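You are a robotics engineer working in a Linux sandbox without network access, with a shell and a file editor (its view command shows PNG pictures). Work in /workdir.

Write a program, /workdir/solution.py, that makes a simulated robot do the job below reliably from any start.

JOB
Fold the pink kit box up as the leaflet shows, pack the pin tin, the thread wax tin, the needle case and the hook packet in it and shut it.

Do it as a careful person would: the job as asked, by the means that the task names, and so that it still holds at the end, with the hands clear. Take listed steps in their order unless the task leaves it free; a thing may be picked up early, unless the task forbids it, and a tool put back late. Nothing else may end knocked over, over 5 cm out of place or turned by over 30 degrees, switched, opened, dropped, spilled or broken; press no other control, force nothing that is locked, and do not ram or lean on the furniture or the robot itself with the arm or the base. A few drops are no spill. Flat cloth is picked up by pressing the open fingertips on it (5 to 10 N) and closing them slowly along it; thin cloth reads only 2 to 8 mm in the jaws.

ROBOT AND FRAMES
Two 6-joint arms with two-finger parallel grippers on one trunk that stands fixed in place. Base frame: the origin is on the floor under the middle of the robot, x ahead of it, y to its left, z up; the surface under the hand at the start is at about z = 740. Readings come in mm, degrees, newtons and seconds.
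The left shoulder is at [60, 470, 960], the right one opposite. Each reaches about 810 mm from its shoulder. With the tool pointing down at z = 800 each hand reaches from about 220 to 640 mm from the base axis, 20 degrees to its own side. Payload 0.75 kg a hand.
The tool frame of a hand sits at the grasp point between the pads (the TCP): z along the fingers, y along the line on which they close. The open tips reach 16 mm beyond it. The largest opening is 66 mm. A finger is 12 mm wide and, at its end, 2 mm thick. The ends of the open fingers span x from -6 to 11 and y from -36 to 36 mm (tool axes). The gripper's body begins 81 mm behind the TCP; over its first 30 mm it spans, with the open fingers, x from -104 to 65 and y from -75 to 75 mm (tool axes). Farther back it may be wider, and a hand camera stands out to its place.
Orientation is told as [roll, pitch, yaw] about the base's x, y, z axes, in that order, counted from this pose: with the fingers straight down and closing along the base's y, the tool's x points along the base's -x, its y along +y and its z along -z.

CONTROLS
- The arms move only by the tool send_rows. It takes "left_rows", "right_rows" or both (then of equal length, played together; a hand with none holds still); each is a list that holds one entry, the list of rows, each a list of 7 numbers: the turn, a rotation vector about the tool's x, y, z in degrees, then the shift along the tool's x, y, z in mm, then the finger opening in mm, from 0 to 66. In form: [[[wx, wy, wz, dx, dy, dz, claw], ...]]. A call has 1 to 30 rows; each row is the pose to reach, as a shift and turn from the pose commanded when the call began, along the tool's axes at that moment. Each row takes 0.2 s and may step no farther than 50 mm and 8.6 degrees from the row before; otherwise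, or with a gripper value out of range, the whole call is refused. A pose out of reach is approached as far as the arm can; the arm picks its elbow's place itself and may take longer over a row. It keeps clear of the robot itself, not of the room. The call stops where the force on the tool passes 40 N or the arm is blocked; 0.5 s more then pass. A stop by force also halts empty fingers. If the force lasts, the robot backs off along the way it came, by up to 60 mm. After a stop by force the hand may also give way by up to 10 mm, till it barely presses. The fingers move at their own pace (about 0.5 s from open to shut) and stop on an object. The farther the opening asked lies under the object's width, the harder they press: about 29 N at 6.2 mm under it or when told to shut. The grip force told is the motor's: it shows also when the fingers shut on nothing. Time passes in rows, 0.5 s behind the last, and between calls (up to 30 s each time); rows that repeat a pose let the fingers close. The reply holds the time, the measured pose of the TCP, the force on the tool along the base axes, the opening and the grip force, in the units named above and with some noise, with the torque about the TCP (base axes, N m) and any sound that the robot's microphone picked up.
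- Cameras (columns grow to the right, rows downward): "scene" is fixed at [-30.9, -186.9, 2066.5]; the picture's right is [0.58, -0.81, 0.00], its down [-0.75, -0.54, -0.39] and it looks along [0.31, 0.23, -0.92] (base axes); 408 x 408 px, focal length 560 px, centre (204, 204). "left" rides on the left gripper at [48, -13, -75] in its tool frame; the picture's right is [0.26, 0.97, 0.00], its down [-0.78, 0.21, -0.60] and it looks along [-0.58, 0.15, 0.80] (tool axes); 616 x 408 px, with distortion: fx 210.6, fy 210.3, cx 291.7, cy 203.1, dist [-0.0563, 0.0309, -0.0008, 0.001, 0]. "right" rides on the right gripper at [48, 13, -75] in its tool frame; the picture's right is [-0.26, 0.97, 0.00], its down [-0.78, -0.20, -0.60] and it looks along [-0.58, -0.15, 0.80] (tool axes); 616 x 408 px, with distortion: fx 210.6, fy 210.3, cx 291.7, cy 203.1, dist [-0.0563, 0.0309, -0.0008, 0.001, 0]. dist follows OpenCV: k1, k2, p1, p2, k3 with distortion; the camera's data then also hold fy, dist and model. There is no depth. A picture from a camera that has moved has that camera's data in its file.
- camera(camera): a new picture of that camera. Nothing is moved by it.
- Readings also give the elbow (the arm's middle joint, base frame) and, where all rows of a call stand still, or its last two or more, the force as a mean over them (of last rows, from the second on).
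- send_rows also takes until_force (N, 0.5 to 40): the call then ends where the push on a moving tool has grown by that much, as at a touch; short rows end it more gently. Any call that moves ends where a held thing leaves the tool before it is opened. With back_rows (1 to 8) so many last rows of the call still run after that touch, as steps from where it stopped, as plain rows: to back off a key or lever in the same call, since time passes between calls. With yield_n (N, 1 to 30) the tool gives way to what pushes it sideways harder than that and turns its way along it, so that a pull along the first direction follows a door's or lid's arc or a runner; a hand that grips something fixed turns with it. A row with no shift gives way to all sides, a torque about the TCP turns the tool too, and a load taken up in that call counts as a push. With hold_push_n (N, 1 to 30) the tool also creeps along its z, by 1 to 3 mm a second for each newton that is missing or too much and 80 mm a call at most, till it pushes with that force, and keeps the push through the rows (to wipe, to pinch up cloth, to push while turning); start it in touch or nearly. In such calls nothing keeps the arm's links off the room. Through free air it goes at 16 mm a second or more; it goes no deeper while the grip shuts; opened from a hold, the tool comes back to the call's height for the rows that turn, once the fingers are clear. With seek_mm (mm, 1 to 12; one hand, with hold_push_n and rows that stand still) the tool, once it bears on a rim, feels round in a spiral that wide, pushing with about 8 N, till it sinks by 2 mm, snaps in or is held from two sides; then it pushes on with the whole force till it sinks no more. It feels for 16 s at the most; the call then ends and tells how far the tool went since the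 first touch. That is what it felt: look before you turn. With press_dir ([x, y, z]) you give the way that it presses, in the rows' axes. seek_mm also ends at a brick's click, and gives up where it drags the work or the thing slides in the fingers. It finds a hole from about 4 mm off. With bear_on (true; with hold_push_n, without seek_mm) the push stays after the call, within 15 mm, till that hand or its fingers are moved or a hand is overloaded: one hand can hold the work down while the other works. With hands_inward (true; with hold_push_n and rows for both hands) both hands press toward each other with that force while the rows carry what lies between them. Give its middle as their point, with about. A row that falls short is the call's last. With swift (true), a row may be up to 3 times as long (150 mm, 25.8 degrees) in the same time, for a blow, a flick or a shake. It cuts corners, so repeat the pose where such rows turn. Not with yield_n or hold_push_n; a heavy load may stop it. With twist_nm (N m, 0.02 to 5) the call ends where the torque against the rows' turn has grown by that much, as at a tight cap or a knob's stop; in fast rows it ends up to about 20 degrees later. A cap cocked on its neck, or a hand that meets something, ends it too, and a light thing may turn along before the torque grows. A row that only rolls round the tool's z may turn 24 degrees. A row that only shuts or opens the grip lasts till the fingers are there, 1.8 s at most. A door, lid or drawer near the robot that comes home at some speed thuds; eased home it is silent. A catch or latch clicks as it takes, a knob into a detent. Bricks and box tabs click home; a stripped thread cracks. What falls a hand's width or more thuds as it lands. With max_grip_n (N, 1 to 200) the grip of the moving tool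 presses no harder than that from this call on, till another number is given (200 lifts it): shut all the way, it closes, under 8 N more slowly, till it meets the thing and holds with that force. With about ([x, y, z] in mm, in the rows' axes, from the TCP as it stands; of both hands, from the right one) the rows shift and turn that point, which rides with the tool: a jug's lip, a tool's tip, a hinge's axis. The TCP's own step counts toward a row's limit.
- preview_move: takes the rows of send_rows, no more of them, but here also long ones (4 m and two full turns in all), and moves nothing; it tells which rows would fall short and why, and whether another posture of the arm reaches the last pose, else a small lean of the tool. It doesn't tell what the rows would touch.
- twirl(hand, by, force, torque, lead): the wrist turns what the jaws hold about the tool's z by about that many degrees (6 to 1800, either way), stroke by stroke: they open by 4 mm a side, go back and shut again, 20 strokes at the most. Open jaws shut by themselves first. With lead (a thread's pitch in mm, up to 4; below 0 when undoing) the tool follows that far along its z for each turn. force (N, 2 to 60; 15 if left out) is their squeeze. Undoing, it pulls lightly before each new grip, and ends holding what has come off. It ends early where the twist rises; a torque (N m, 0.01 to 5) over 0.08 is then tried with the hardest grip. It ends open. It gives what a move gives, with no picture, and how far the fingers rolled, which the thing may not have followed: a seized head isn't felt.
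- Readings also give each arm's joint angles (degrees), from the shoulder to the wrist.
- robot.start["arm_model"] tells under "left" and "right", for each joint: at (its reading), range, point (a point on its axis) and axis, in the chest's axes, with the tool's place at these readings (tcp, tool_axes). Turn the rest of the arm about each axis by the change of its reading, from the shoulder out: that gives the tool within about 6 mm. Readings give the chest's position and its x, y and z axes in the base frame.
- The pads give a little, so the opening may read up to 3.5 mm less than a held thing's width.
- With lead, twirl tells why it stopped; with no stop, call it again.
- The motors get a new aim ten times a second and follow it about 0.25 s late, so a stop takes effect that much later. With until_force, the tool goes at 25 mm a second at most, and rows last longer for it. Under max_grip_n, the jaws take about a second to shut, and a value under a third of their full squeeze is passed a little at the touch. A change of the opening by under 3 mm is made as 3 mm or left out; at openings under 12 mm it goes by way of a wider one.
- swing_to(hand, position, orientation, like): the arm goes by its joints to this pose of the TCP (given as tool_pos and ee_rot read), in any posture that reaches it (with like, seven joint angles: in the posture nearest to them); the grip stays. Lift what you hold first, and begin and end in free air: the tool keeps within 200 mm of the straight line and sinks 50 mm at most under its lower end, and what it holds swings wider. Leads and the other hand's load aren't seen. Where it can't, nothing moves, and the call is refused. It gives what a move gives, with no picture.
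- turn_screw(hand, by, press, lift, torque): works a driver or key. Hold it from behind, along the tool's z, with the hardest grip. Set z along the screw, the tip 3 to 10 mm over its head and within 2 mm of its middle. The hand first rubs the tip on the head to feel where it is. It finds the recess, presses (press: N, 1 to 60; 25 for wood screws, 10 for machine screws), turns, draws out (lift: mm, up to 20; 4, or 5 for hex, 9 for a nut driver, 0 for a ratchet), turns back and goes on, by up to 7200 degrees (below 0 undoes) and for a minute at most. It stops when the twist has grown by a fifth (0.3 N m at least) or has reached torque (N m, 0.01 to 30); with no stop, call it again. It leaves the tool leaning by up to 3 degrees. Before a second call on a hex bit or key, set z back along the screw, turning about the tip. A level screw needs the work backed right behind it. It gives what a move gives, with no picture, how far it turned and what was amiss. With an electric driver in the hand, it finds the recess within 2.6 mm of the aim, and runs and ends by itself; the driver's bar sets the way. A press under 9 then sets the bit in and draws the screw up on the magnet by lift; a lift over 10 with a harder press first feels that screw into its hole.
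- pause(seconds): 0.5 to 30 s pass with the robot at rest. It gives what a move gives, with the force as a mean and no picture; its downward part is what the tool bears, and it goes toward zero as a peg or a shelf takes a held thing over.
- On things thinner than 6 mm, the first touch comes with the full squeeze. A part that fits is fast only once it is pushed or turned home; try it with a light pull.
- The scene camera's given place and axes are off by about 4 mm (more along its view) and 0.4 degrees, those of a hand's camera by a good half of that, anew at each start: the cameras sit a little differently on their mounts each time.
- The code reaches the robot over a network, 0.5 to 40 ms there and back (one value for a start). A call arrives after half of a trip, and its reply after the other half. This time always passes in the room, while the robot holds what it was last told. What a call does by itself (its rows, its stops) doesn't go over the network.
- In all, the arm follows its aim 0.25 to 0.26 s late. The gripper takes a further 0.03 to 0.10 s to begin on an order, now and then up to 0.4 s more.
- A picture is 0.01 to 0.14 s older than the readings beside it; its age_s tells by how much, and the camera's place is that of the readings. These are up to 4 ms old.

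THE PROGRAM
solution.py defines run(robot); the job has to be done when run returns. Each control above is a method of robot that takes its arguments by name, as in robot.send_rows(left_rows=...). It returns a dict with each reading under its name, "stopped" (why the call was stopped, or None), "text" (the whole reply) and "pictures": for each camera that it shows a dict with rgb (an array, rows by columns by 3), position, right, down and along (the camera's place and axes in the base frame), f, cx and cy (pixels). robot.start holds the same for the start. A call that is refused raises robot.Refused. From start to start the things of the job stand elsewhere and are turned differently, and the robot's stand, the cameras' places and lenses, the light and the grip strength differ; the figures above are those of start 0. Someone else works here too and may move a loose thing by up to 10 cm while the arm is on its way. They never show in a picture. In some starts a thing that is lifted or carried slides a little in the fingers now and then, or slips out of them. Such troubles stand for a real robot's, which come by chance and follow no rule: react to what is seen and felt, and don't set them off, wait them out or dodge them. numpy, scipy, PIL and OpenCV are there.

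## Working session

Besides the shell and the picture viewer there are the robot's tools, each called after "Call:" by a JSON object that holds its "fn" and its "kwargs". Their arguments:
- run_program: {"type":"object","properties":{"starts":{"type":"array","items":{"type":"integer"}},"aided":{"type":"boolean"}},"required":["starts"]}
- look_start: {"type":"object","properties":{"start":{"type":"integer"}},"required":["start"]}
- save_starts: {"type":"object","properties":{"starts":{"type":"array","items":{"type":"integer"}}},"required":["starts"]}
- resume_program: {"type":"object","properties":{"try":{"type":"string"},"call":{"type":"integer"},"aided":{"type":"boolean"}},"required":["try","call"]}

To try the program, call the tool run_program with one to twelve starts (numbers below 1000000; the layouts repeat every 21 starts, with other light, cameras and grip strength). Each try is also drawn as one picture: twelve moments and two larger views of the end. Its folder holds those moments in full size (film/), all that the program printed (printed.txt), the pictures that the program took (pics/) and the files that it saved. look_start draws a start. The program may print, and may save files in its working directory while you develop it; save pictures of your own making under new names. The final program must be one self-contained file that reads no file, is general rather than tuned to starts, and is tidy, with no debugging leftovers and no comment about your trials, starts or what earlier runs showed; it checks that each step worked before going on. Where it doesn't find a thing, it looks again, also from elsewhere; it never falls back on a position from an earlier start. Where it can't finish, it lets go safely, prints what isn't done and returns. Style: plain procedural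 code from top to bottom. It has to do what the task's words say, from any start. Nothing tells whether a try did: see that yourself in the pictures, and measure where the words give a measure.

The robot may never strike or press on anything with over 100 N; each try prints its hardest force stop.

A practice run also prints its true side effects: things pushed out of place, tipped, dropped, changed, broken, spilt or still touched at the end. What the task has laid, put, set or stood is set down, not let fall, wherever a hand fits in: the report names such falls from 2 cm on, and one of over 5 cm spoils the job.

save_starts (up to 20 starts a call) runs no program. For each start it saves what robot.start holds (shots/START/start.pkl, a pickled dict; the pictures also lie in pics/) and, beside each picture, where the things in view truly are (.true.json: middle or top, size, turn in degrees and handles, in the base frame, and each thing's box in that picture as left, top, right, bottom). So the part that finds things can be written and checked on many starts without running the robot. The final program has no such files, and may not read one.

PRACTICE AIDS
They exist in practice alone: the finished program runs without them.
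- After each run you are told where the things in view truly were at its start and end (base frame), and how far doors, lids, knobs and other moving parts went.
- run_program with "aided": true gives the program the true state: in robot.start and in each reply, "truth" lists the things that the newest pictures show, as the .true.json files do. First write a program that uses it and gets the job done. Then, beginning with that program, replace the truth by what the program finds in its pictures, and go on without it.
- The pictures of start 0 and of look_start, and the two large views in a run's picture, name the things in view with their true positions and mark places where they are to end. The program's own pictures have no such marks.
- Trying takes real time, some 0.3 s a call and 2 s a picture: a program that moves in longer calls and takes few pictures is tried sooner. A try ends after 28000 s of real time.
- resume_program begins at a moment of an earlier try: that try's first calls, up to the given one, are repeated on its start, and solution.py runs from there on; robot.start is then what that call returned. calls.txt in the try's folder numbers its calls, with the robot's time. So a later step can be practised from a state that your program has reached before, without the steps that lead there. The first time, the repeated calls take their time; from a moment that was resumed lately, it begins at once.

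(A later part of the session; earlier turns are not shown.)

```bash
cd /workdir && cat src/d_strokes.py
```

```text
# ---------------------------------------------------------------- strokes
# A stroke's poses are made in the box frame, so that they follow each new look at the box.

ELASTIC_BEND = 16.0
FULL_BEND = 142.0
KEPT_SHARE = 0.58
CREASE_MOMENT = 1.2
DOUBLE_WALL, BESIDE_WALL = 6.7, 44.0
FREE = cKDTree([-1000 * UP])
Plan = namedtuple("Plan", "worth room hand choice hold balls")


def from_box(pose, place=None):
    b, B = place or box_pose()
    return Pose(b + B @ pose.p, B @ pose.R, pose.claw, B @ pose.force)


def to_box(pose):
    b, B = box_pose()
    return Pose((pose.p - b) @ B, B.T @ pose.R, pose.claw, pose.force @ B)


def stroke(hand, *poses, **options):
    move(hand, *map(from_box, poses), **options)


def raised(pose, rise):
    return pose._replace(p=pose.p + UP * rise, force=np.zeros(3))


def withdrawn(pose, way):
    return pose._replace(p=pose.p - pose.R[:, 2] * way, force=np.zeros(3))


def tip_at(point, R, finger, claw, force=np.zeros(3)):
    """The pose with a fingertip over a point and its lowest corner at that point's height."""
    p = point - R @ fingertip(finger, claw)
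    p[2] = point[2] - (finger_edges(finger, claw) @ R[2]).min()
    return Pose(p, R, claw, force)


def pinching(angles, name, spot, way, flip, claw):
    """The pose with the fingers on both faces of a panel, pointing along a way of the blank, their tips at a spot."""
    point, F = panel_point(angles, name, spot)
    R = F @ tool_axes(vec(*way, 0), flip * UP)
    return Pose(point + F[:, 2] * DOUBLE_WALL / 2 * (name == "front") - R @ TIP, R, claw)


def rate(hand, options, obstacles, count):
    """The best of some options (cost, choice, poses) for one hand; each pose has its trees for body and fingers.

    A choice that has failed more than once in this step costs more."""
    plans = []
    for cost, choice, poses in options:
        poses = [from_box(pose) for pose in poses]
        room, filled = min(25, 2 * min(joint_margin(hand, pose.p, pose.R) for pose in poses) + 6), []
        if room > -10 and len(poses) > 1 and abs(np.diff([inverse(hand, pose.p, pose.R) for pose in poses], axis=0)).max() > 130:
            continue
        for pose, (body, fingers) in zip(poses, obstacles):
            if room > -10:
                filled.append(hand_balls(hand, *pose[:3]))
                room = min(room, room_around(hand, pose, filled[-1]) + 5, room_from_card(filled[-1], body, FINGERS) + 5,
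                           2 * room_from_card(filled[-1], fingers) + 12)
        if room > -10:
            cost += 10 * max(0, state["failed"].count(repr((hand, choice))) - 1) if state["failed"] else 0
            plans.append(Plan(room - cost, room, hand, choice, None, tuple(map(np.concatenate, zip(*filled)))))
    return sorted(plans, key=lambda plan: -plan.worth)[:count]


def presses(*spots):
    """Ways to press shut fingertips on spots of the flat card, the first spots and the upright ways first."""
    def options(hand):
        (b, B), held = box_pose(), state["hold", hand]
        heading = np.degrees(np.arctan2(*((b - shoulder(hand)) @ B)[1::-1]))
        if held is not None and cdist(spots, [(held.p + held.R @ TIP)[:2]]).min() < 1:
            yield -8, held, [held]
        for k, spot in enumerate(spots):
            for lean, toward in [(0, 0)] + list(product((15, 25, 35, 45), (-60, -30, 0, 30, 60))):
                for spin in range(0, 360, 45):
                    pose = tip_at(vec(*spot, CARD), leaning(spin, lean, heading + toward), 0, 0)
                    yield k + lean / 15, pose, [pose._replace(force=-18 * UP)]

    return options


def plan_stroke(options, shapes, touched, holds=None, held=()):
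    """Choose a hand and an option, and for the other hand one of its ways to hold the box."""
    obstacles = [(card_tree([shape]), card_tree([shape], touched)) for shape in shapes]
    swept, plans = [(card_tree([creases(), *shapes]), card_tree([creases(), *shapes], held))], []
    for hand in HANDS:
        works = rate(hand, options, obstacles, 16)
        if holds is None:
            plans += works
        elif works:
            for work, hold in product(works, rate(other(hand), holds(other(hand)), swept, 150)):
                room = min(work.room, hold.room, 0.7 * gap_between(work.balls, hold.balls))
                cost = work.room - work.worth + hold.room - hold.worth
                plans.append(work._replace(worth=room - cost, room=room, hold=hold.choice))
    return best(plans)


def best(plans):
    return max(filter(None, plans), key=lambda plan: plan.worth, default=None)


def hold_down(hand, pose, force=-12 * UP):
    """Press shut fingertips on the flat card."""
    travel(hand, from_box(raised(pose, 60)))
    look(hand)
    stroke(hand, raised(pose, 8), pose._replace(force=-5 * UP))
    move(hand, hand_pose(hand)._replace(claw=0, force=box_pose()[1] @ force))
    state["hold", hand] = pose


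def tip_height(hand):
    p, R, claw, _ = hand_pose(hand)
    return p[2] + (finger_edges(0, claw) @ R[2]).min() - TABLE


def land_on_wall(hand, pose, force, least=BESIDE_WALL):
    """Set the fingertips on the narrow top of the double wall and press; where they slide off, aim the other way."""
    for height in (least, least, BESIDE_WALL):
        travel(hand, from_box(withdrawn(raised(pose, 12), 40)))
        look(hand)
        glide(hand, from_box(raised(pose, 12)))
        look(hand)
        state["hold", hand] = pose
        stroke(hand, raised(pose, 4), pose._replace(force=-6 * UP), step=4)
        tell(hand, "landed")
        if tip_height(hand) > height:
            move(hand, hand_pose(hand)._replace(claw=pose.claw, force=box_pose()[1] @ force))
            tell(hand, "bears")
            if tip_height(hand) > BESIDE_WALL:
                return
        pose = pose._replace(p=pose.p - vec(0, np.copysign(2.5, to_box(hand_pose(hand)).p[1] - pose.p[1]), 0))
        let_up(hand)
    raise Mishap("the fingertips miss the wall's top")


def let_up(*hands):
    for hand in hands or HANDS:
        if state["hold", hand] is not None:
            here, state["hold", hand] = hand_pose(hand)._replace(claw=state["claw", hand]), None
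            move(hand, here, raised(here, 60) if tip_height(hand) < 15 else withdrawn(raised(here, 12), 45), step=15)


def get_ready(plan, force=-10 * UP):
    """Have the other hand hold the card down as a plan wants it, unless it does so already."""
    if state["hold", other(plan.hand)] is not plan.hold:
        let_up()
        park(plan.hand)
        hold_down(other(plan.hand), plan.hold, force)


def expect(name, value, spread):
    reset(SLOT["creases"][[INDEX[name]]], value, spread)


def box_was_touched():
    loosen(SLOT["box"], [5, 5, 0, 0, 0, 2.5])
    bent = SLOT["creases"][(creases() > 15) | (np.arange(len(NAMES)) == INDEX["lid"]) & (angle("back") > 15)]
    loosen(bent, np.sqrt(np.maximum(4 - state["cov"][bent, bent], 0)))


def room_of(plan):
    return -10 if plan is None else plan.room


def chosen(plan):
    if room_of(plan) < 0:
        raise Mishap("the hands have no room")
    say(plan_line(plan))
    state["chosen"] = repr((plan.hand, plan.choice))
    return plan


def dwell(seconds):
    """Keep a crease bent, so that it takes its set."""
    state["reply"] = state["robot"].pause(seconds=seconds)


def examine(y, *names):
    """Look closely at some creases, from above a spot on the box's middle line, if a hand gets there."""
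    tree, plans = card_tree([creases()]), []
    for name in names:
        expect(name, angle(name), 8)
    for hand in HANDS:
        poses = [(abs(spin % 180 - 90) / 10 + abs(lean) / 5, Pose(vec(0, y, 115), leaning(spin, lean, 90), 66))
                 for spin, lean in product((60, 90, 120, 240, 270, 300), (0, -15, 15))]
        plans += rate(hand, [(cost, pose, [pose]) for cost, pose in poses], [(tree, tree)], 1)
    plan = best(plans)
    if room_of(plan) > 5:
        park(other(plan.hand))
        travel(plan.hand, from_box(plan.choice))
        look(plan.hand)


def slack(pose):
    return pose._replace(force=np.zeros(3))


# ---------------------------------------------------------------- lifting a panel off the mat
# One leaning finger of the open hand takes the free edge up: first with its very tip, by friction,
# until the crease has a set, and then from beneath.

LIFT_CLAW, PRISE_LEAN, PRISE_PUSH, HARD_SQUEEZE, OVER_EDGE = 56.0, 11.0, 12.0, 10.0, 8.0
Edge = namedtuple("Edge", "crease panel spot width")


def lifted(edge, bend):
    """Crease angles while an edge is lifted: the creases between it and the one that folds give a little."""
    _, hinge, out, _ = PANELS[edge.crease]
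    length = (vec(*edge.spot) - hinge) @ out
    changed = {name: angle(name) + ELASTIC_BEND * load(edge, bend) * (vec(*edge.spot) - PANELS[name][1]) @ out / length
               for name in carried_by(edge.panel)[:-len(carried_by(edge.crease))]}
    return creases({**changed, edge.crease: bend})


def load(edge, bend):
    """The share of its first stiffness with which a crease resists a bend."""
    return np.interp(bend - angle(edge.crease), [0, ELASTIC_BEND, 60], [0, 1, 0.7])


def carrying(edge, bend, lean, finger, under, squeeze=0):
    """The pose in which a finger bears the edge, its tip so far under it and squeezing it toward the crease."""
    shape, out = lifted(edge, bend), vec(*PANELS[edge.crease][2], 0)
    point, F = panel_point(shape, edge.panel, edge.spot)
    R, claw = turn(np.cross(UP, out) * lean) @ tool_axes(-UP, finger * out), np.interp(bend, [100, 125], [LIFT_CLAW, 14])
    chord = (point - panel_point(shape, edge.crease, PANELS[edge.crease][1])[0]) @ np.stack([out, UP], 1)
    lift = load(edge, bend) * CREASE_MOMENT * edge.width / np.linalg.norm(chord)
    force = unit(chord) @ (lift * np.stack([UP, -out]) - squeeze * np.stack([out, UP]))
    corner = point - F[:, 2] * CARD / 2
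    if under == 0:
        return tip_at(corner, R, finger, claw, force)
    tip = corner + under * (R[:, 2] if F[:, 2] @ R[:, 2] < 0 else -F @ out)
    return Pose(tip - R @ fingertip(finger, claw), R, claw, force)


def plan_lift(edge, top, holds):
    bends = (0, 20, 50, 95, top)
    options = [(abs(lean - 25) / 4, (edge, lean, finger),
                [carrying(edge, bend, lean if bend else PRISE_LEAN, finger, 10 * (bend > 0)) for bend in bends])
               for lean in (15, 20, 25) for finger in (-1, 1)]
    return plan_stroke(options, [lifted(edge, bend) for bend in bends],
                       [name for name in NAMES if edge.crease in carried_by(name)], holds)


def gap_under(edge):
    return panel_point(creases(), edge.panel, edge.spot)[0][2] - CARD / 2


def feel_edge(hand, at, out, squeeze):
    """Slide a fingertip over the mat until the gripper's motor feels an edge. Tells whether it did."""
    def depth():
        return (at.p - to_box(hand_pose(hand)).p) @ out

    def pushing(inward, down, push):
        return at._replace(p=at.p - inward * out, force=-down * UP - push * out)

    glide(hand, from_box(raised(pushing(-8, 0, 0), 12)))
    stroke(hand, raised(pushing(-8, 0, 0), 5), pushing(-8, 5, 0), step=6)
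    stroke(hand, pushing(-8, 2.5, 0), pushing(-4, 2.5, 1), pushing(0, 4.5, 2), step=3)
    tell(hand, "push 0", -1 if (hand_pose(hand).R[:, 1] @ box_pose()[1] @ out) < 0 else 1)
    for push in squeeze + vec(3.5, 5.5, 7.5, 9.5):
        stroke(hand, pushing(depth(), squeeze - 2, push), step=3)
        tell(hand, f"push {push}", -1 if (hand_pose(hand).R[:, 1] @ box_pose()[1] @ out) < 0 else 1)
        if state["reply"][hand + "_grip_force"] > squeeze or force_felt(hand) > 33 or depth() > OVER_EDGE:
            break
    return depth() < OVER_EDGE


def prise_up(hand, edge, finger, squeeze):
    """Take an edge that lies on the mat up by friction, till its crease has a set.

    The push follows the panel step by step, so that the arm does not wind up and fling it. Where several
    creases could give, a push that is kept hard holds the others on the mat and picks the outermost."""
    for name in carried_by(edge.panel):
        if abs(angle(name)) < 12:
            expect(name, 0, 1)
    out, at = vec(*PANELS[edge.crease][2], 0), carrying(edge, 0, PRISE_LEAN, finger, 0)
    bends, push, several = np.linspace(0, 39, 14), PRISE_PUSH, edge.crease != edge.panel
    arc = [carrying(edge, bend, PRISE_LEAN, finger, 0) for bend in bends]
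    heights = [pose.p[2] - at.p[2] for pose in arc]
    if feel_edge(hand, at, out, squeeze):
        ground = hand_pose(hand).p[2]
        for rise in np.arange(3, heights[-1] + 18, 3):
            height, felt = hand_pose(hand).p[2] - ground, state["reply"][hand + "_grip_force"]
            k = np.searchsorted(heights, height)
            if k >= len(arc) - 1 or felt < (HARD_SQUEEZE / 2 if several and height > 15 else 1):
                break
            if several:
                push += np.clip(HARD_SQUEEZE - felt, -1, 1.5) if height < 27 else -2
            ahead = (to_box(hand_pose(hand)).p + arc[k + 1].p - arc[k].p - at.p) @ out - 0.5
            pose = carrying(edge, bends[k], PRISE_LEAN, finger, 0, push)
            stroke(hand, pose._replace(p=at.p + ahead * out + rise * UP), step=3, onward=True)
            tell(hand, f"step {push:.1f}", finger)
        tell(hand, "prised", finger)
    stroke(hand, *(slack(pose._replace(p=pose.p + 4 * out)) for pose in arc[:5:-3]), raised(at._replace(p=at.p + 12 * out), 18))


def lift_edge(plan, top, squeeze):
    """Take an edge off the mat and carry it up till its crease is bent to the top angle; the other hand holds."""
    hand, (edge, lean, finger), out = plan.hand, plan.choice, vec(*PANELS[plan.choice[0].crease][2], 0)

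    def beside(lean, under):
        at = slack(carrying(edge, angle(edge.crease), lean, finger, under))
        return at._replace(p=at.p + 10 * out)

    travel(hand, from_box(raised(beside(PRISE_LEAN, 0), 25)))
    look(hand)
    for harder in (0, 1, 2):
        if gap_under(edge) < 5.5:
            prise_up(hand, edge, finger, squeeze + harder)
            box_was_touched()
            expect(edge.crease, 8, 8)
            look(hand)
    if gap_under(edge) < 4:
        raise Mishap("the edge slips off the finger")
    under = min(10, gap_under(edge) - 1)
    stroke(hand, beside(lean, under), *(
        carrying(edge, bend, lean, finger, np.interp(bend, [40, 60], [under, 11]), np.interp(bend, [30, 60], [4, 0]))
        for bend in np.linspace(angle(edge.crease), top, int(top / 7))))
    box_was_touched()


def ease_off(plan, top):
    """Let a carried panel spring back, and draw the hand away."""
    edge, lean, finger = plan.choice
    way = [slack(carrying(edge, bend, lean, finger, 11)) for bend in np.linspace(top, KEPT_SHARE * top - 10, 7)]
    stroke(plan.hand, *way, withdrawn(way[-1], 50), step=20)
    expect(edge.crease, KEPT_SHARE * top, 8)


# ---------------------------------------------------------------- pinching

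def plan_pinch(name, grips, shapes, holds=None):
    """Choose among grips (cost, spot, way) on a panel that is to take some shapes."""
    options = [(cost, (spot, way, flip), [pinching(shape, name, spot, way, flip, 20) for shape in shapes])
               for cost, spot, way in grips for flip in (-1, 1)]
    return plan_stroke(options, shapes, [name, PANELS[name][0]], holds)


def take_hold(hand, name, grip):
    travel(hand, from_box(withdrawn(pinching(creases(), name, *grip, 36), 55)))
    look(hand)
    around = pinching(creases(), name, *grip, 36)
    stroke(hand, withdrawn(around, 40), around)
    set_claw(hand, 0)
    state["pressed"].discard(name)
    if not 0.3 < state["reply"][hand + "_gripper_width"] < 14:
        raise Mishap("the fingers missed the card")


def let_go(hand):
    set_claw(hand, 30)
    move(hand, withdrawn(aimed_pose(hand), 60), step=15)


# ---------------------------------------------------------------- moving the box

def placed(x, y, yaw):
    return vec(x, y, TABLE), rot_z(yaw)


def way_to(goal):
    """Places of the box from where it is to a goal (x, y, yaw)."""
    now = box_place()
    shift = np.r_[goal[:2] - now[:2], wrap(goal[2] - now[2])]
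    n = int(max(np.linalg.norm(shift[:2]) / 20, abs(shift[2]) / 5)) + 2
    return [now + shift * k / n for k in range(n + 1)]


def box_is_at(goal):
    return np.linalg.norm(goal[:2] - box_place()[:2]) < 10 and abs(wrap(goal[2] - box_place()[2])) < 3


def along_way(pose, goal):
    """A pose that rides with the box, as it is at the start, the middle and the end of the way to a goal."""
    way = way_to(goal)
    return [to_box(from_box(pose, placed(*place))) for place in (way[0], way[len(way) // 2], way[-1])]


def clear_of_things(goal):
    """A goal, shifted to the right until the card there keeps off the board and the notions outside the box."""
    goal, card = vec(*goal), card_cloud(creases())
    things = cKDTree(np.vstack([thing_cloud(name)[:, :2] for name in state["things"] if support_at(state["things"][name][0]) != TABLE + CARD] + [(0, 2000)]))
    card = (card[card[:, 2] < 30] @ rot_z(goal[2]).T)[:, :2]
    for _ in range(30):
        goal[1] -= 3 * (things.query(card + goal[:2])[0].min() < 12)
    return goal


def room_for_card(goal):
    """Clearance of the card at a goal from the robot's platform and from the leaflet."""
    b, B = placed(*goal)
    card = card_cloud(creases()) @ B.T + b
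    leaflet = np.maximum((card - LEAFLET_FOOT) @ LEAFLET_FACE, abs(card[:, 1]) - LEAFLET_HALF)
    return min(room_from_platform((card, 0)), leaflet.min())


def plan_drag(goal):
    """A press on either end of the flat blank for either hand."""
    ends = [(0, 200), (0, 260)], [(0, -30), (0, -95), (0, -150)]
    tree, plans = card_tree([creases()]), []
    for hand, spots in zip(HANDS, ends[::-1] if lid_to_the_right() else ends):
        options = [(cost, pose, along_way(pressed, goal)) for cost, pose, (pressed,) in presses(*spots)(hand)]
        plans += rate(hand, options, [(tree, tree)] * 3, 1)
    return plans[0]._replace(room=min(plan.room for plan in plans), hold=plans[1].choice) if len(plans) == 2 else None


def drag_blank(plan, goal):
    """Press the fingertips of both hands on the flat blank and draw it over the mat toward a goal."""
    holds = {"left": plan.choice, "right": plan.hold}
    for hand in HANDS:
        hold_down(hand, holds[hand], -9 * UP)
    way = way_to(goal)
    push = 4 * unit(np.r_[(way[-1] - way[0])[:2], 1e-6]) - 9 * UP
    send({hand: [(joints_for(hand, from_box(holds[hand], placed(*place))), 0, push) for place in way] for hand in HANDS})
    let_up()
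    box_is_near(0.8 * way[-1] + 0.2 * way[0], 6 + np.linalg.norm(way[-1] - way[0]) / 6)
    look("right")
    look("left")


def lid_to_the_right():
    return bool(abs(wrap(box_place()[2])) > 90)


def wall_parts(name):
    return ["front", "rim", "inner", ("front ear", -1), ("front ear", 1)] if name == "front" else [name]


def plan_slide(grips, goal):
    plans, trees = [], {name: card_tree([creases()], wall_parts(name)) for name in {grip[1] for grip in grips}}
    for hand, (cost, name, spot, way), flip in product(HANDS, grips, (-1, 1)):
        poses = along_way(pinching(creases(), name, spot, way, flip, 20), goal)
        plans += rate(hand, [(cost, (name, (spot, way, flip)), poses)], [(trees[name],) * 2] + [(FREE, FREE)] * 2, 1)
    return best(plans)


def slide_pinched(hand, pose, goal):
    move(hand, *(from_box(pose, placed(*place)) for place in way_to(goal)), step=25)
    box_is_near(goal, 6)


def slide_box(plan, goal):
    """Pinch a raised wall and slide the box to a goal."""
    park(other(plan.hand))
    take_hold(plan.hand, *plan.choice)
    slide_pinched(plan.hand, pinching(creases(), plan.choice[0], *plan.choice[1], 0), goal)
    let_go(plan.hand)
    look(plan.hand)
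```

```bash
cd /workdir && cat src/b_vision.py
```

```text
# ---------------------------------------------------------------- pictures

def camera_given(picture):
    axes = np.stack([picture["right"], picture["down"], picture["along"]], 1)
    return np.array(picture["position"], float), Rotation.from_matrix(axes).as_matrix()


def lens(picture):
    K = np.array([[picture["f"], 0, picture["cx"] - 0.5], [0, picture.get("fy", picture["f"]), picture["cy"] - 0.5],
                  [0, 0, 1]])
    return K, np.array(picture.get("dist", np.zeros(5)), float)


def undistort(picture, pixels):
    """Pixels as points of the ideal image plane, one unit before the camera."""
    if len(pixels) == 0:
        return np.zeros((0, 2))
    pixels = np.array(pixels, float).reshape(-1, 1, 2)
    return cv2.undistortPointsIter(pixels, *lens(picture), None, None, (3, 15, 1e-4)).reshape(-1, 2)


def colours(picture):
    """The smoothed picture and its log ratios red/green and blue/green, balanced on the cutting mat."""
    image = cv2.GaussianBlur(picture["rgb"].astype(np.float32), (0, 0), 0.9) + 2
    red, blue = np.log(image[..., 0] / image[..., 1]), np.log(image[..., 2] / image[..., 1])
    mat = (red < -0.25) & (red > -0.65) & (blue < -0.1) & (blue > -0.45) & (image[..., 1] > 50)
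    if mat.sum() > 1500:
        red, blue = red - np.median(red[mat]) - 0.44, blue - np.median(blue[mat]) - 0.23
    return image, red, blue


def card_and_mat(image, red, blue):
    card = (red > 0.14) & (red < 0.6) & (blue > -0.12) & (blue < 0.13) & (image[..., 0] > 70)
    return card, (red < -0.17) & (blue < -0.08) & (image[..., 1] > 35)


def find_edges(picture, layer, least, bright, dark):
    """Edges of a layer between two masks, on the ideal image plane, with normals toward the dark side."""
    gx, gy = (cv2.Sobel(layer, cv2.CV_32F, *d) / 8 for d in ((1, 0), (0, 1)))
    strength = np.hypot(gx, gy)
    rows, cols = (i + 4 for i in np.nonzero(strength[4:-4, 4:-4] > least))
    pixels, peak = np.stack([cols, rows], 1).astype(float), strength[rows, cols]
    normals = -np.stack([gx[rows, cols], gy[rows, cols]], 1) / peak[:, None]

    def beside(values, step, order=0):
        return map_coordinates(values, (pixels + step * normals).T[::-1], order=order, mode="nearest")

    before, after = beside(strength, -1, 1), beside(strength, 1, 1)
    keep = (peak > before) & (peak >= after) & beside(bright, -2.5) & beside(dark, 2.5)
    shift = 0.5 * (before - after) / np.minimum(before - 2 * peak + after, -1e-6)
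    pixels, normals = (pixels + shift[:, None] * normals)[keep], normals[keep]
    points = undistort(picture, pixels)
    along = undistort(picture, pixels + normals[:, ::-1] * [-1, 1]) - points
    return points, along[:, ::-1] * [1, -1] / np.linalg.norm(along, axis=1, keepdims=True)


def find_flutes(picture, image, red, blue):
    """The pale flutes that show in the card's cut edges, on the ideal image plane."""
    green, card = image[..., 1], card_and_mat(image, red, blue)[0].astype(np.uint8)
    peaks = (green == cv2.dilate(green, np.ones((3, 3)))) & (cv2.morphologyEx(green, cv2.MORPH_OPEN, np.ones((11, 11))) < 0.8 * green)
    pale = (abs(red) < 0.11) & (blue > -0.3) & (blue < 0.06) & (green > 70)
    return undistort(picture, np.argwhere(peaks & pale & (cv2.dilate(card, np.ones((11, 11))) > 0))[:, ::-1])


def robot_parts(image):
    return (image.max(2) < 110) & (np.ptp(image, axis=2) < 22)


# ---------------------------------------------------------------- the estimate
# One Gaussian estimate holds the box's pose, its crease angles, and the errors of the arms and cameras.

def state_slots():
    sizes = {"box": 6, "creases": len(NAMES), "scene": 6}
    for hand in HANDS:
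        sizes.update({(hand, "offset"): 6, (hand, "play"): 6, (hand, "mount"): 6, (hand, "sag"): 2})
    ends = np.cumsum(list(sizes.values()))
    return {name: np.arange(end - n, end) for (name, n), end in zip(sizes.items(), ends)}, ends[-1]


SLOT, STATE_SIZE = state_slots()
PLACE = SLOT["box"][[0, 1, 5]]
Fit = namedtuple("Fit", "mean cov base worth share")
FLUTE_WORTH = 5
PLAY = vec(0.3, 0.15, 0.2, 0.3, 0.3, 0.35)


def begin_estimate(start):
    spread = np.zeros(STATE_SIZE)
    spread[SLOT["box"]] = [30, 30, 0.1, 0.03, 0.03, 8]
    spread[SLOT["creases"]] = 0.1
    spread[SLOT["scene"]] = [4, 4, 7, 0.4, 0.4, 0.4]
    for hand in HANDS:
        spread[SLOT[hand, "offset"]] = [1.5, 1.5, 1.5, 3, 3, 3]
        spread[SLOT[hand, "play"]] = PLAY
        spread[SLOT[hand, "mount"]] = [2, 2, 3.5, 0.3, 0.3, 0.3]
        spread[SLOT[hand, "sag"]] = 0.7
        p, R = read_pose(start, hand)
        o, C = camera_given(start["pictures"][hand])
        state["mount", hand] = (o - p) @ R, R.T @ C
    state["mean"], state["cov"], state["base"] = np.zeros(STATE_SIZE), np.diag(spread ** 2), "floor"
    state["things"], state["packed"], state["fallen"] = {}, set(), set()


def read_pose(reply, hand):
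    R = Rotation.from_euler("xyz", reply[hand + "_ee_rot"], degrees=True).as_matrix()
    return np.array(reply[hand + "_tool_pos"], float), R @ np.diag([-1.0, 1.0, -1.0])


def reset(slots, mean, spread):
    """Forget what is known of some entries of the estimate."""
    state["cov"][slots, :] = state["cov"][:, slots] = 0
    state["mean"][slots], state["cov"][slots, slots] = mean, np.square(spread)


def loosen(slots, spread):
    state["cov"][slots, slots] += np.square(spread)


def joint_error(hand, q, x):
    """True minus read joint angles."""
    error = x[SLOT[hand, "offset"]] + x[SLOT[hand, "play"]]
    error[1:3] += x[SLOT[hand, "sag"]] * (np.sin(np.radians([q[1] + 11, q[1] + q[2]])) - 0.8)
    return error


def true_from_read(hand, p, R, x=None):
    q = inverse(hand, p, R)
    return forward(hand, q + joint_error(hand, q, state["mean"] if x is None else x))


def box_pose(x=None):
    box = (state["mean"] if x is None else x)[SLOT["box"]]
    return box[:3] + UP * TABLE, turn([box[3], box[4], 0]) @ rot_z(box[5])


def box_place():
    return state["mean"][PLACE]


def angle(name):
    return state["mean"][SLOT["creases"][INDEX[name]]]


def creases(changed=()):
    """All crease angles, some of them changed."""
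    angles = state["mean"][SLOT["creases"]].copy()
    for name, value in dict(changed).items():
        angles[INDEX[name]] = value
    return angles


def camera_pose(view, x=None):
    """Where the camera of a view truly was."""
    x = state["mean"] if x is None else x
    if view["camera"] == "scene":
        (o, C), error = camera_given(view["picture"]), x[SLOT["scene"]]
        return o + error[:3], turn(error[3:]) @ C
    hand = view["camera"]
    (p, R), (o, C), error = true_from_read(hand, *view["read"], x), state["mount", hand], x[SLOT[hand, "mount"]]
    return p + R @ (o + error[:3]), R @ turn(error[3:]) @ C


def camera_in_box(view, x):
    (o, C), (b, B) = camera_pose(view, x), box_pose(x)
    return (o - b) @ B, B.T @ C


def camera_jacobian(view, x):
    """How the camera's place and axes in the box frame change with the estimate."""
    camera = view["camera"]
    own = [SLOT["scene"]] if camera == "scene" else [SLOT[camera, part] for part in ("offset", "mount", "sag")]
    o, C = camera_in_box(view, x)
    J = np.zeros((6, STATE_SIZE))
    for i in np.concatenate([SLOT["box"], *own]):
        o1, C1 = camera_in_box(view, x + 0.01 * (np.arange(STATE_SIZE) == i))
        W = C1 @ C.T
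        J[:, i] = np.r_[o1 - o, W[2, 1], W[0, 2], W[1, 0]] / 0.01
    if camera != "scene":
        J[:, SLOT[camera, "play"]] = J[:, SLOT[camera, "offset"]]
    return J


def model_edges(frames, o, C, f, cut):
    """The box's outline, or the middles of its cut edges, as a camera sees them:
    panels, points in the box frame, image points and outward normals."""
    R, t = frames[0][EDGE_PANEL], frames[1][EDGE_PANEL]
    eye = np.einsum("nij,ni->nj", R, o - t) - EDGE_POINT
    rim_seen = eye[:, 0] * EDGE_TANGENT[:, 1] - eye[:, 1] * EDGE_TANGENT[:, 0] > 0
    flat = EDGE_POINT + np.outer(np.sign(eye[:, 2]) * np.where(rim_seen, -1, 1), UP * CARD / 2 * (not cut))
    points = np.einsum("nij,nj->ni", R, flat) + t
    seen, tangent = (points - o) @ C, np.einsum("nij,nj->ni", R, EDGE_TANGENT) @ C
    image = seen[:, :2] / np.maximum(seen[:, 2:], 1)
    along = tangent[:, :2] - image * tangent[:, 2:]
    normals = along[:, ::-1] * [-1, 1] * np.sign(eye[:, 2:]) / (np.linalg.norm(along, axis=1, keepdims=True) + 1e-9)
    k = np.nonzero((seen[:, 2] > 20) & (abs(image) < 2.2).all(1) & (rim_seen & CUT_EDGE | (not cut)))[0]
    depth = cast(frames, o, np.c_[image[k] + normals[k] * 1.5 / f * (not cut), np.ones(len(k))] @ C.T)
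    k = k[depth > seen[k, 2] - 4 if cut else np.isinf(depth)]
    return EDGE_PANEL[k], points[k], image[k], normals[k]


def edge_residuals(view, x, reach):
    """Match the view's edges and flutes to the model: residuals (pixels), their Jacobian, and what each counts."""
    frames, (o, C), f = panel_frames(x[SLOT["creases"]]), camera_in_box(view, x), view["picture"]["f"]
    matches = [(np.zeros(0, int), np.zeros((0, 3)), np.zeros((0, 2)), np.zeros((0, 2)), np.zeros((0, 2)), np.zeros(0))]
    for cut, (seen, facing) in enumerate((view["edges"], (view["flutes"], 0 * view["flutes"]))):
        panel, points, image, normals = model_edges(frames, o, C, f, cut)
        if len(panel) and len(seen):
            gap, j = cKDTree(np.c_[image * f, normals * reach * (not cut)]).query(np.c_[seen * f, facing * reach])
            matches.append((panel[j], points[j], image[j], normals[j] / (1 + cut), seen, (gap < reach) * FLUTE_WORTH ** cut))
    panel, points, image, normals, seen, counts = map(np.concatenate, zip(*matches))
    gradient = np.c_[normals, -(normals * image).sum(1)] @ C.T * f / ((points - o) @ C[:, 2:])
    J = np.c_[-gradient, np.cross(gradient, points - o)] @ camera_jacobian(view, x)
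    for i in range(1, len(NAMES)):
        _, crease, way, _ = PANELS[NAMES[i]]
        axis, pivot = frames[0][i] @ vec(way[1], -way[0], 0), frames[0][i] @ vec(*crease, 0) + frames[1][i]
        moved = MOVED_BY[panel, i] - MOVED_BY[INDEX[state["base"]], i]
        J[:, SLOT["creases"][i]] = np.radians(np.cross(points - pivot, gradient) @ axis) * moved
    return ((image - seen) * normals).sum(1) * f, J, counts


def fit_view(view, prior=None, cov=None):
    """The estimate, or a guess in its place, as one view would change it."""
    prior, information = state["mean"] if prior is None else prior, np.linalg.inv(state["cov"] if cov is None else cov)
    x = prior.copy()
    for scale in (16, 10, 6, 4, 2.5, 1.5, 1, 1):
        residual, J, counts = edge_residuals(view, x, 3 * scale + 6)
        weight = counts / (1 + (residual / scale) ** 2) ** 2 / (10 * scale ** 2)
        H = information + J.T @ (J * weight[:, None])
        x -= np.linalg.solve(H, J.T @ (weight * residual) + information @ (x - prior))
    matched = counts[abs(residual) < 1.5]
    return Fit(x, np.linalg.inv(H), state["base"], matched.sum(), ((matched == 1).sum() + 40) / (len(view["edges"][0]) + 40))


def other_guesses():
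    """The estimate with a crease that was just worked at other angles, or with the box shifted."""
    mean, cov = state["mean"], state["cov"]
    spread = np.sqrt(np.diag(cov))
    for i in SLOT["creases"][spread[SLOT["creases"]] > 4]:
        yield from ((np.where(np.arange(STATE_SIZE) == i, bend, mean), cov) for bend in (2, 30, 60, 90) if abs(bend - mean[i]) > 12)
    wide = cov.copy()
    wide[PLACE, PLACE] += [64, 64, 9]
    yield mean, wide
    for i in PLACE:
        yield from ((mean + shift * wide[i] / np.sqrt(wide[i, i]), wide) for shift in (-2, 2))


def best_fit(view):
    """The fit of the estimate to a view, unless another guess explains clearly more."""
    fit = fit_view(view)
    for guess in other_guesses():
        if fit.worth > 0.92 * len(view["edges"][0]) + FLUTE_WORTH * len(view["flutes"]) - 10:
            break
        rival = fit_view(view, *guess)
        if rival.worth > 1.04 * fit.worth + 12:
            fit = rival
    return fit


def adopt(fit):
    state["mean"], state["cov"], state["base"] = fit[:3]


def fit_fingers(hand, picture, claw):
    """Learn where a hand's camera sits from the outline of the fingertips; tells whether they were made out."""
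    image = colours(picture)[0]
    dark = robot_parts(image)
    edge, edge_normal = find_edges(picture, image.mean(2), 5, ~dark, dark)
    corners = np.array([(-9.7, 2.2, -6), (-2, 0, 16), (7.5, 0, 16), (7.5, 3.2, 16), (12.1, 12.2, -6)]) + [0, claw / 2, 0]
    lines = [(s, corners[i] * [1, s, 1], corners[i + 1] * [1, s, 1]) for s in (-1, 1) for i in (0, 1, 3)]
    points = np.vstack([np.linspace(a, b, 24)[2:-2] for _, a, b in lines])
    tangents = np.repeat([s * (b - a) for s, a, b in lines], 20, 0)
    (o, C), slots, f = state["mount", hand], SLOT[hand, "mount"], picture["f"]
    prior, information, x = state["mean"], np.linalg.inv(state["cov"]), state["mean"].copy()
    for scale in (8, 5, 3, 2, 1, 1):
        eye, axes = o + x[slots[:3]], turn(x[slots[3:]]) @ C
        seen, tangent = (points - eye) @ axes, tangents @ axes
        image = seen[:, :2] / seen[:, 2:]
        normals = (tangent[:, :2] - image * tangent[:, 2:])[:, ::-1] * [-1, 1]
        normals /= np.linalg.norm(normals, axis=1, keepdims=True)
        gap, j = cKDTree(np.c_[edge * f, edge_normal * 25]).query(np.c_[image * f, normals * 25])
        residual = ((image - edge[j]) * normals).sum(1) * f
        gradient = np.c_[normals, -(normals * image).sum(1)] @ axes.T * f / seen[:, 2:]
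        J = np.zeros((len(points), STATE_SIZE))
        J[:, slots] = np.c_[-gradient, np.radians(np.cross(gradient, points - eye))]
        weight = (gap < 3 * scale + 3) / (1 + (residual / scale) ** 2) ** 2 / (3 * scale ** 2)
        H = information + J.T @ (J * weight[:, None])
        x -= np.linalg.solve(H, J.T @ (weight * residual) + information @ (x - prior))
    found = ((gap < 5) & (abs(residual) < 1)).reshape(6, -1).mean(1).min() > 0.4
    if found:
        state["mean"], state["cov"] = x, np.linalg.inv(H)
    return found


def make_view(camera, picture, reply):
    layers = colours(picture)
    return {"camera": camera, "picture": picture, "colours": layers,
            "edges": find_edges(picture, layers[0][..., 0], 5, *card_and_mat(*layers)), "flutes": find_flutes(picture, *layers),
            "read": None if camera == "scene" else read_pose(reply, camera)}


def pixels_of(view, points):
    """Where points of the base frame lie in a view's picture; those behind the camera or far aside, outside it."""
    o, C = camera_pose(view)
    seen = (np.reshape(points, (-1, 3)) - o) @ C
    pixels = cv2.projectPoints(seen, np.zeros(3), np.zeros(3), *lens(view["picture"]))[0].reshape(-1, 2)
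    pixels[(seen[:, 2] < 5) | (abs(seen[:, :2]).max(1) > 2.2 * seen[:, 2])] = -99
    return pixels


def on_plane(view, layer, xs, ys, z):
    """A layer of a picture as it lies on a level plane; rows go along x and columns along y."""
    grid = np.stack(np.meshgrid(xs, ys, [z], indexing="ij"), -1)
    return cv2.remap(layer.astype(np.float32), pixels_of(view, grid).astype(np.float32).reshape(len(xs), -1, 2), None,
                     cv2.INTER_LINEAR)


def box_candidates(view, yaws, cell=6):
    """Places (x, y, yaw) at which the card, folded as it is, covers most of the pink in a view; the best first."""
    card, hidden = card_and_mat(*view["colours"])[0], robot_parts(view["colours"][0])
    xs, ys = np.arange(-120, 960, cell), np.arange(-840, 780, cell)
    pink = on_plane(view, np.where(card, 1, np.where(hidden, 0, -1)), xs, ys, TABLE)
    eye, cloud, found = camera_pose(view)[0] - box_pose()[0], card_cloud(creases()), []
    for yaw in yaws:
        points = cloud @ rot_z(yaw).T
        cells = np.round((points[:, :2] - np.outer(points[:, 2] / eye[2], eye[:2])) / cell).astype(int)
        shadow = np.zeros(np.ptp(cells, axis=0) + 1, np.float32)
        shadow[tuple((cells - cells.min(0)).T)] = 1
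        cover = cv2.matchTemplate(pink, cv2.morphologyEx(shadow, cv2.MORPH_CLOSE, np.ones((3, 3))), cv2.TM_CCORR)
        corner = np.unravel_index(cover.argmax(), cover.shape) - cells.min(0)
        found.append((cover.max(), vec(xs[0] + corner[0] * cell, ys[0] + corner[1] * cell, yaw)))
    return [place for _, place in sorted(found, key=lambda entry: -entry[0])]


def box_is_near(place, spread):
    reset(PLACE, place, [spread, spread, spread / 2])


def find_box(view, yaws):
    """Search a whole view for the box, which may lie on its floor or its lid once the back wall is folded;
    tells whether a place was found that explains the card's edges."""
    before, fits = Fit(state["mean"].copy(), state["cov"].copy(), state["base"], 0, 0), []
    for state["base"] in ("floor", "back") if state["clicks"] else ("floor",):
        places = []
        for place in box_candidates(view, yaws)[:5]:
            box_is_near(place, 12)
            places.append(fit_view(view))
        box_is_near(max(places, key=lambda fit: fit.worth).mean[PLACE], 8)
        fits += [*places, best_fit(view)]
    fit = max(fits, key=lambda fit: fit.worth)
    found = fit.share > 0.75 and fit.worth > 100
    adopt(fit if found else before)
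    say("find_box", view["camera"], found, fit.base, [(round(f.worth), round(f.share, 2)) for f in fits[5::6]], len(view["edges"][0]), est_line(), "TRUE", truth_line())
    return found


# ---------------------------------------------------------------- the notions
# Each is known by its colour and outline; its place is the middle of its foot and its turn.

Thing = namedtuple("Thing", "length width height red blue brightness")
BOARD = "notions board"
THINGS = {
    BOARD: Thing(240, 160, 8, (-0.06, 0.16), (-0.42, -0.19), 70),
    "pin tin": Thing(50, 50, 18, (-2, -0.36), (-0.12, 0.2), 50),
    "thread wax tin": Thing(44, 44, 18, (-0.08, 0.26), (-2, -0.56), 60),
    "needle case": Thing(85, 28, 18, (0.02, 0.7), (0.2, 2), 25),
    "hook packet": Thing(65, 40, 18, (-0.1, 0.17), (-0.19, 0.1), 125)}
NOTIONS = list(THINGS)[1:]


def footprint(name, yaw):
    length, width = THINGS[name][:2]
    if length == width:
        return np.array([(rot_z(deg) @ vec(length / 2, 0, 0))[:2] for deg in range(0, 360, 10)])
    return np.array([(1, 1), (-1, 1), (-1, -1), (1, -1)]) * [length / 2, width / 2] @ rot_z(yaw)[:2, :2].T


def lies_within(point, centre, yaw, length, width):
    return (abs((point - centre) @ rot_z(yaw))[:2] < [length / 2, width / 2]).all()


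def support_at(point):
    """The height of what a thing stands on."""
    if lies_within(point, box_pose()[0], box_place()[2], 193, 143):
        return TABLE + CARD
    on_board = BOARD in state["things"] and lies_within(point, *state["things"][BOARD], *THINGS[BOARD][:2])
    return TABLE + THINGS[BOARD].height * on_board


def match_thing(view, name, near, reach, yaws, cell):
    """How well (up to 2) a thing's top stands out at its best place within reach of a point, and that place."""
    thing, (image, red, blue) = THINGS[name], view["colours"]
    own = ((thing.red[0] < red) & (red < thing.red[1]) & (thing.blue[0] < blue) & (blue < thing.blue[1])
           & (image[..., 1] > thing.brightness))
    half = int((np.hypot(thing.length, thing.width) / 2 + 26) / cell)
    xs, ys = (near[i] + cell * np.arange(-(reach[i] // cell) - half, reach[i] // cell + half + 1) for i in (0, 1))
    layer = on_plane(view, np.where(own, 1, np.where(robot_parts(image), 0, -1)), xs, ys, near[2] + thing.height)
    layer = cv2.morphologyEx(layer, cv2.MORPH_CLOSE, np.ones((9 // cell,) * 2))
    eye, found = camera_pose(view)[0] - near, []

    def filled(points):
        hull = cv2.convexHull(np.round((points[:, ::-1] / cell + half) * 16).astype(np.int32))
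        return cv2.fillConvexPoly(np.zeros((2 * half + 1,) * 2, np.float32), hull, 1, shift=4)

    for yaw in yaws if thing.length > thing.width else [0]:
        outline = footprint(name, yaw)
        top, whole = filled(outline), filled(np.vstack([outline, outline + eye[:2] * thing.height / eye[2]]))
        ring = cv2.dilate(whole, np.ones((1 + 2 * (7 // cell),) * 2)) - whole
        score = cv2.matchTemplate(layer, top / top.sum() - ring / ring.sum(), cv2.TM_CCORR)
        score[np.ix_(xs[half:-half] > LEAFLET_FOOT[0] - 15, abs(ys[half:-half]) < LEAFLET_HALF)] = -1
        i, j = np.unravel_index(score.argmax(), score.shape)
        found.append((score[i, j], vec(xs[i + half], ys[j + half], near[2]), yaw))
    return max(found, key=lambda entry: entry[0])


def find_things(view, *names):
    """Search the table in a view for some things, and note their places; tells whether all were seen."""
    seen = 0
    for name in names:
        _, point, yaw = match_thing(view, name, vec(410, 0, TABLE + 4), (225, 450), range(0, 180, 6), 3)
        point[2] = TABLE if name == BOARD else support_at(point)
        score, point, yaw = match_thing(view, name, point, (14, 14), yaw + np.arange(-7.5, 8, 1.5), 1)
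        say("thing", name, round(score, 2), point, yaw, "TRUE", TRUTH.get(name, {}).get("centre"), TRUTH.get(name, {}).get("yaw"))
        if score > (0.85 if name == BOARD else 1.3):
            state["things"][name], seen = (point, yaw), seen + 1
    return seen == len(names)


def thing_cloud(name):
    """Points that cover a thing's top."""
    point, yaw = state["things"][name]
    outline = footprint(name, yaw)
    rim = np.vstack([np.linspace(a, b, 2 + int(np.linalg.norm(b - a) / 6)) for a, b in zip(outline, np.roll(outline, 1, 0))])
    points = np.vstack([rim * share for share in np.linspace(1, 0.2, 5)])
    return np.c_[points, np.full(len(points), THINGS[name].height)] + point
```

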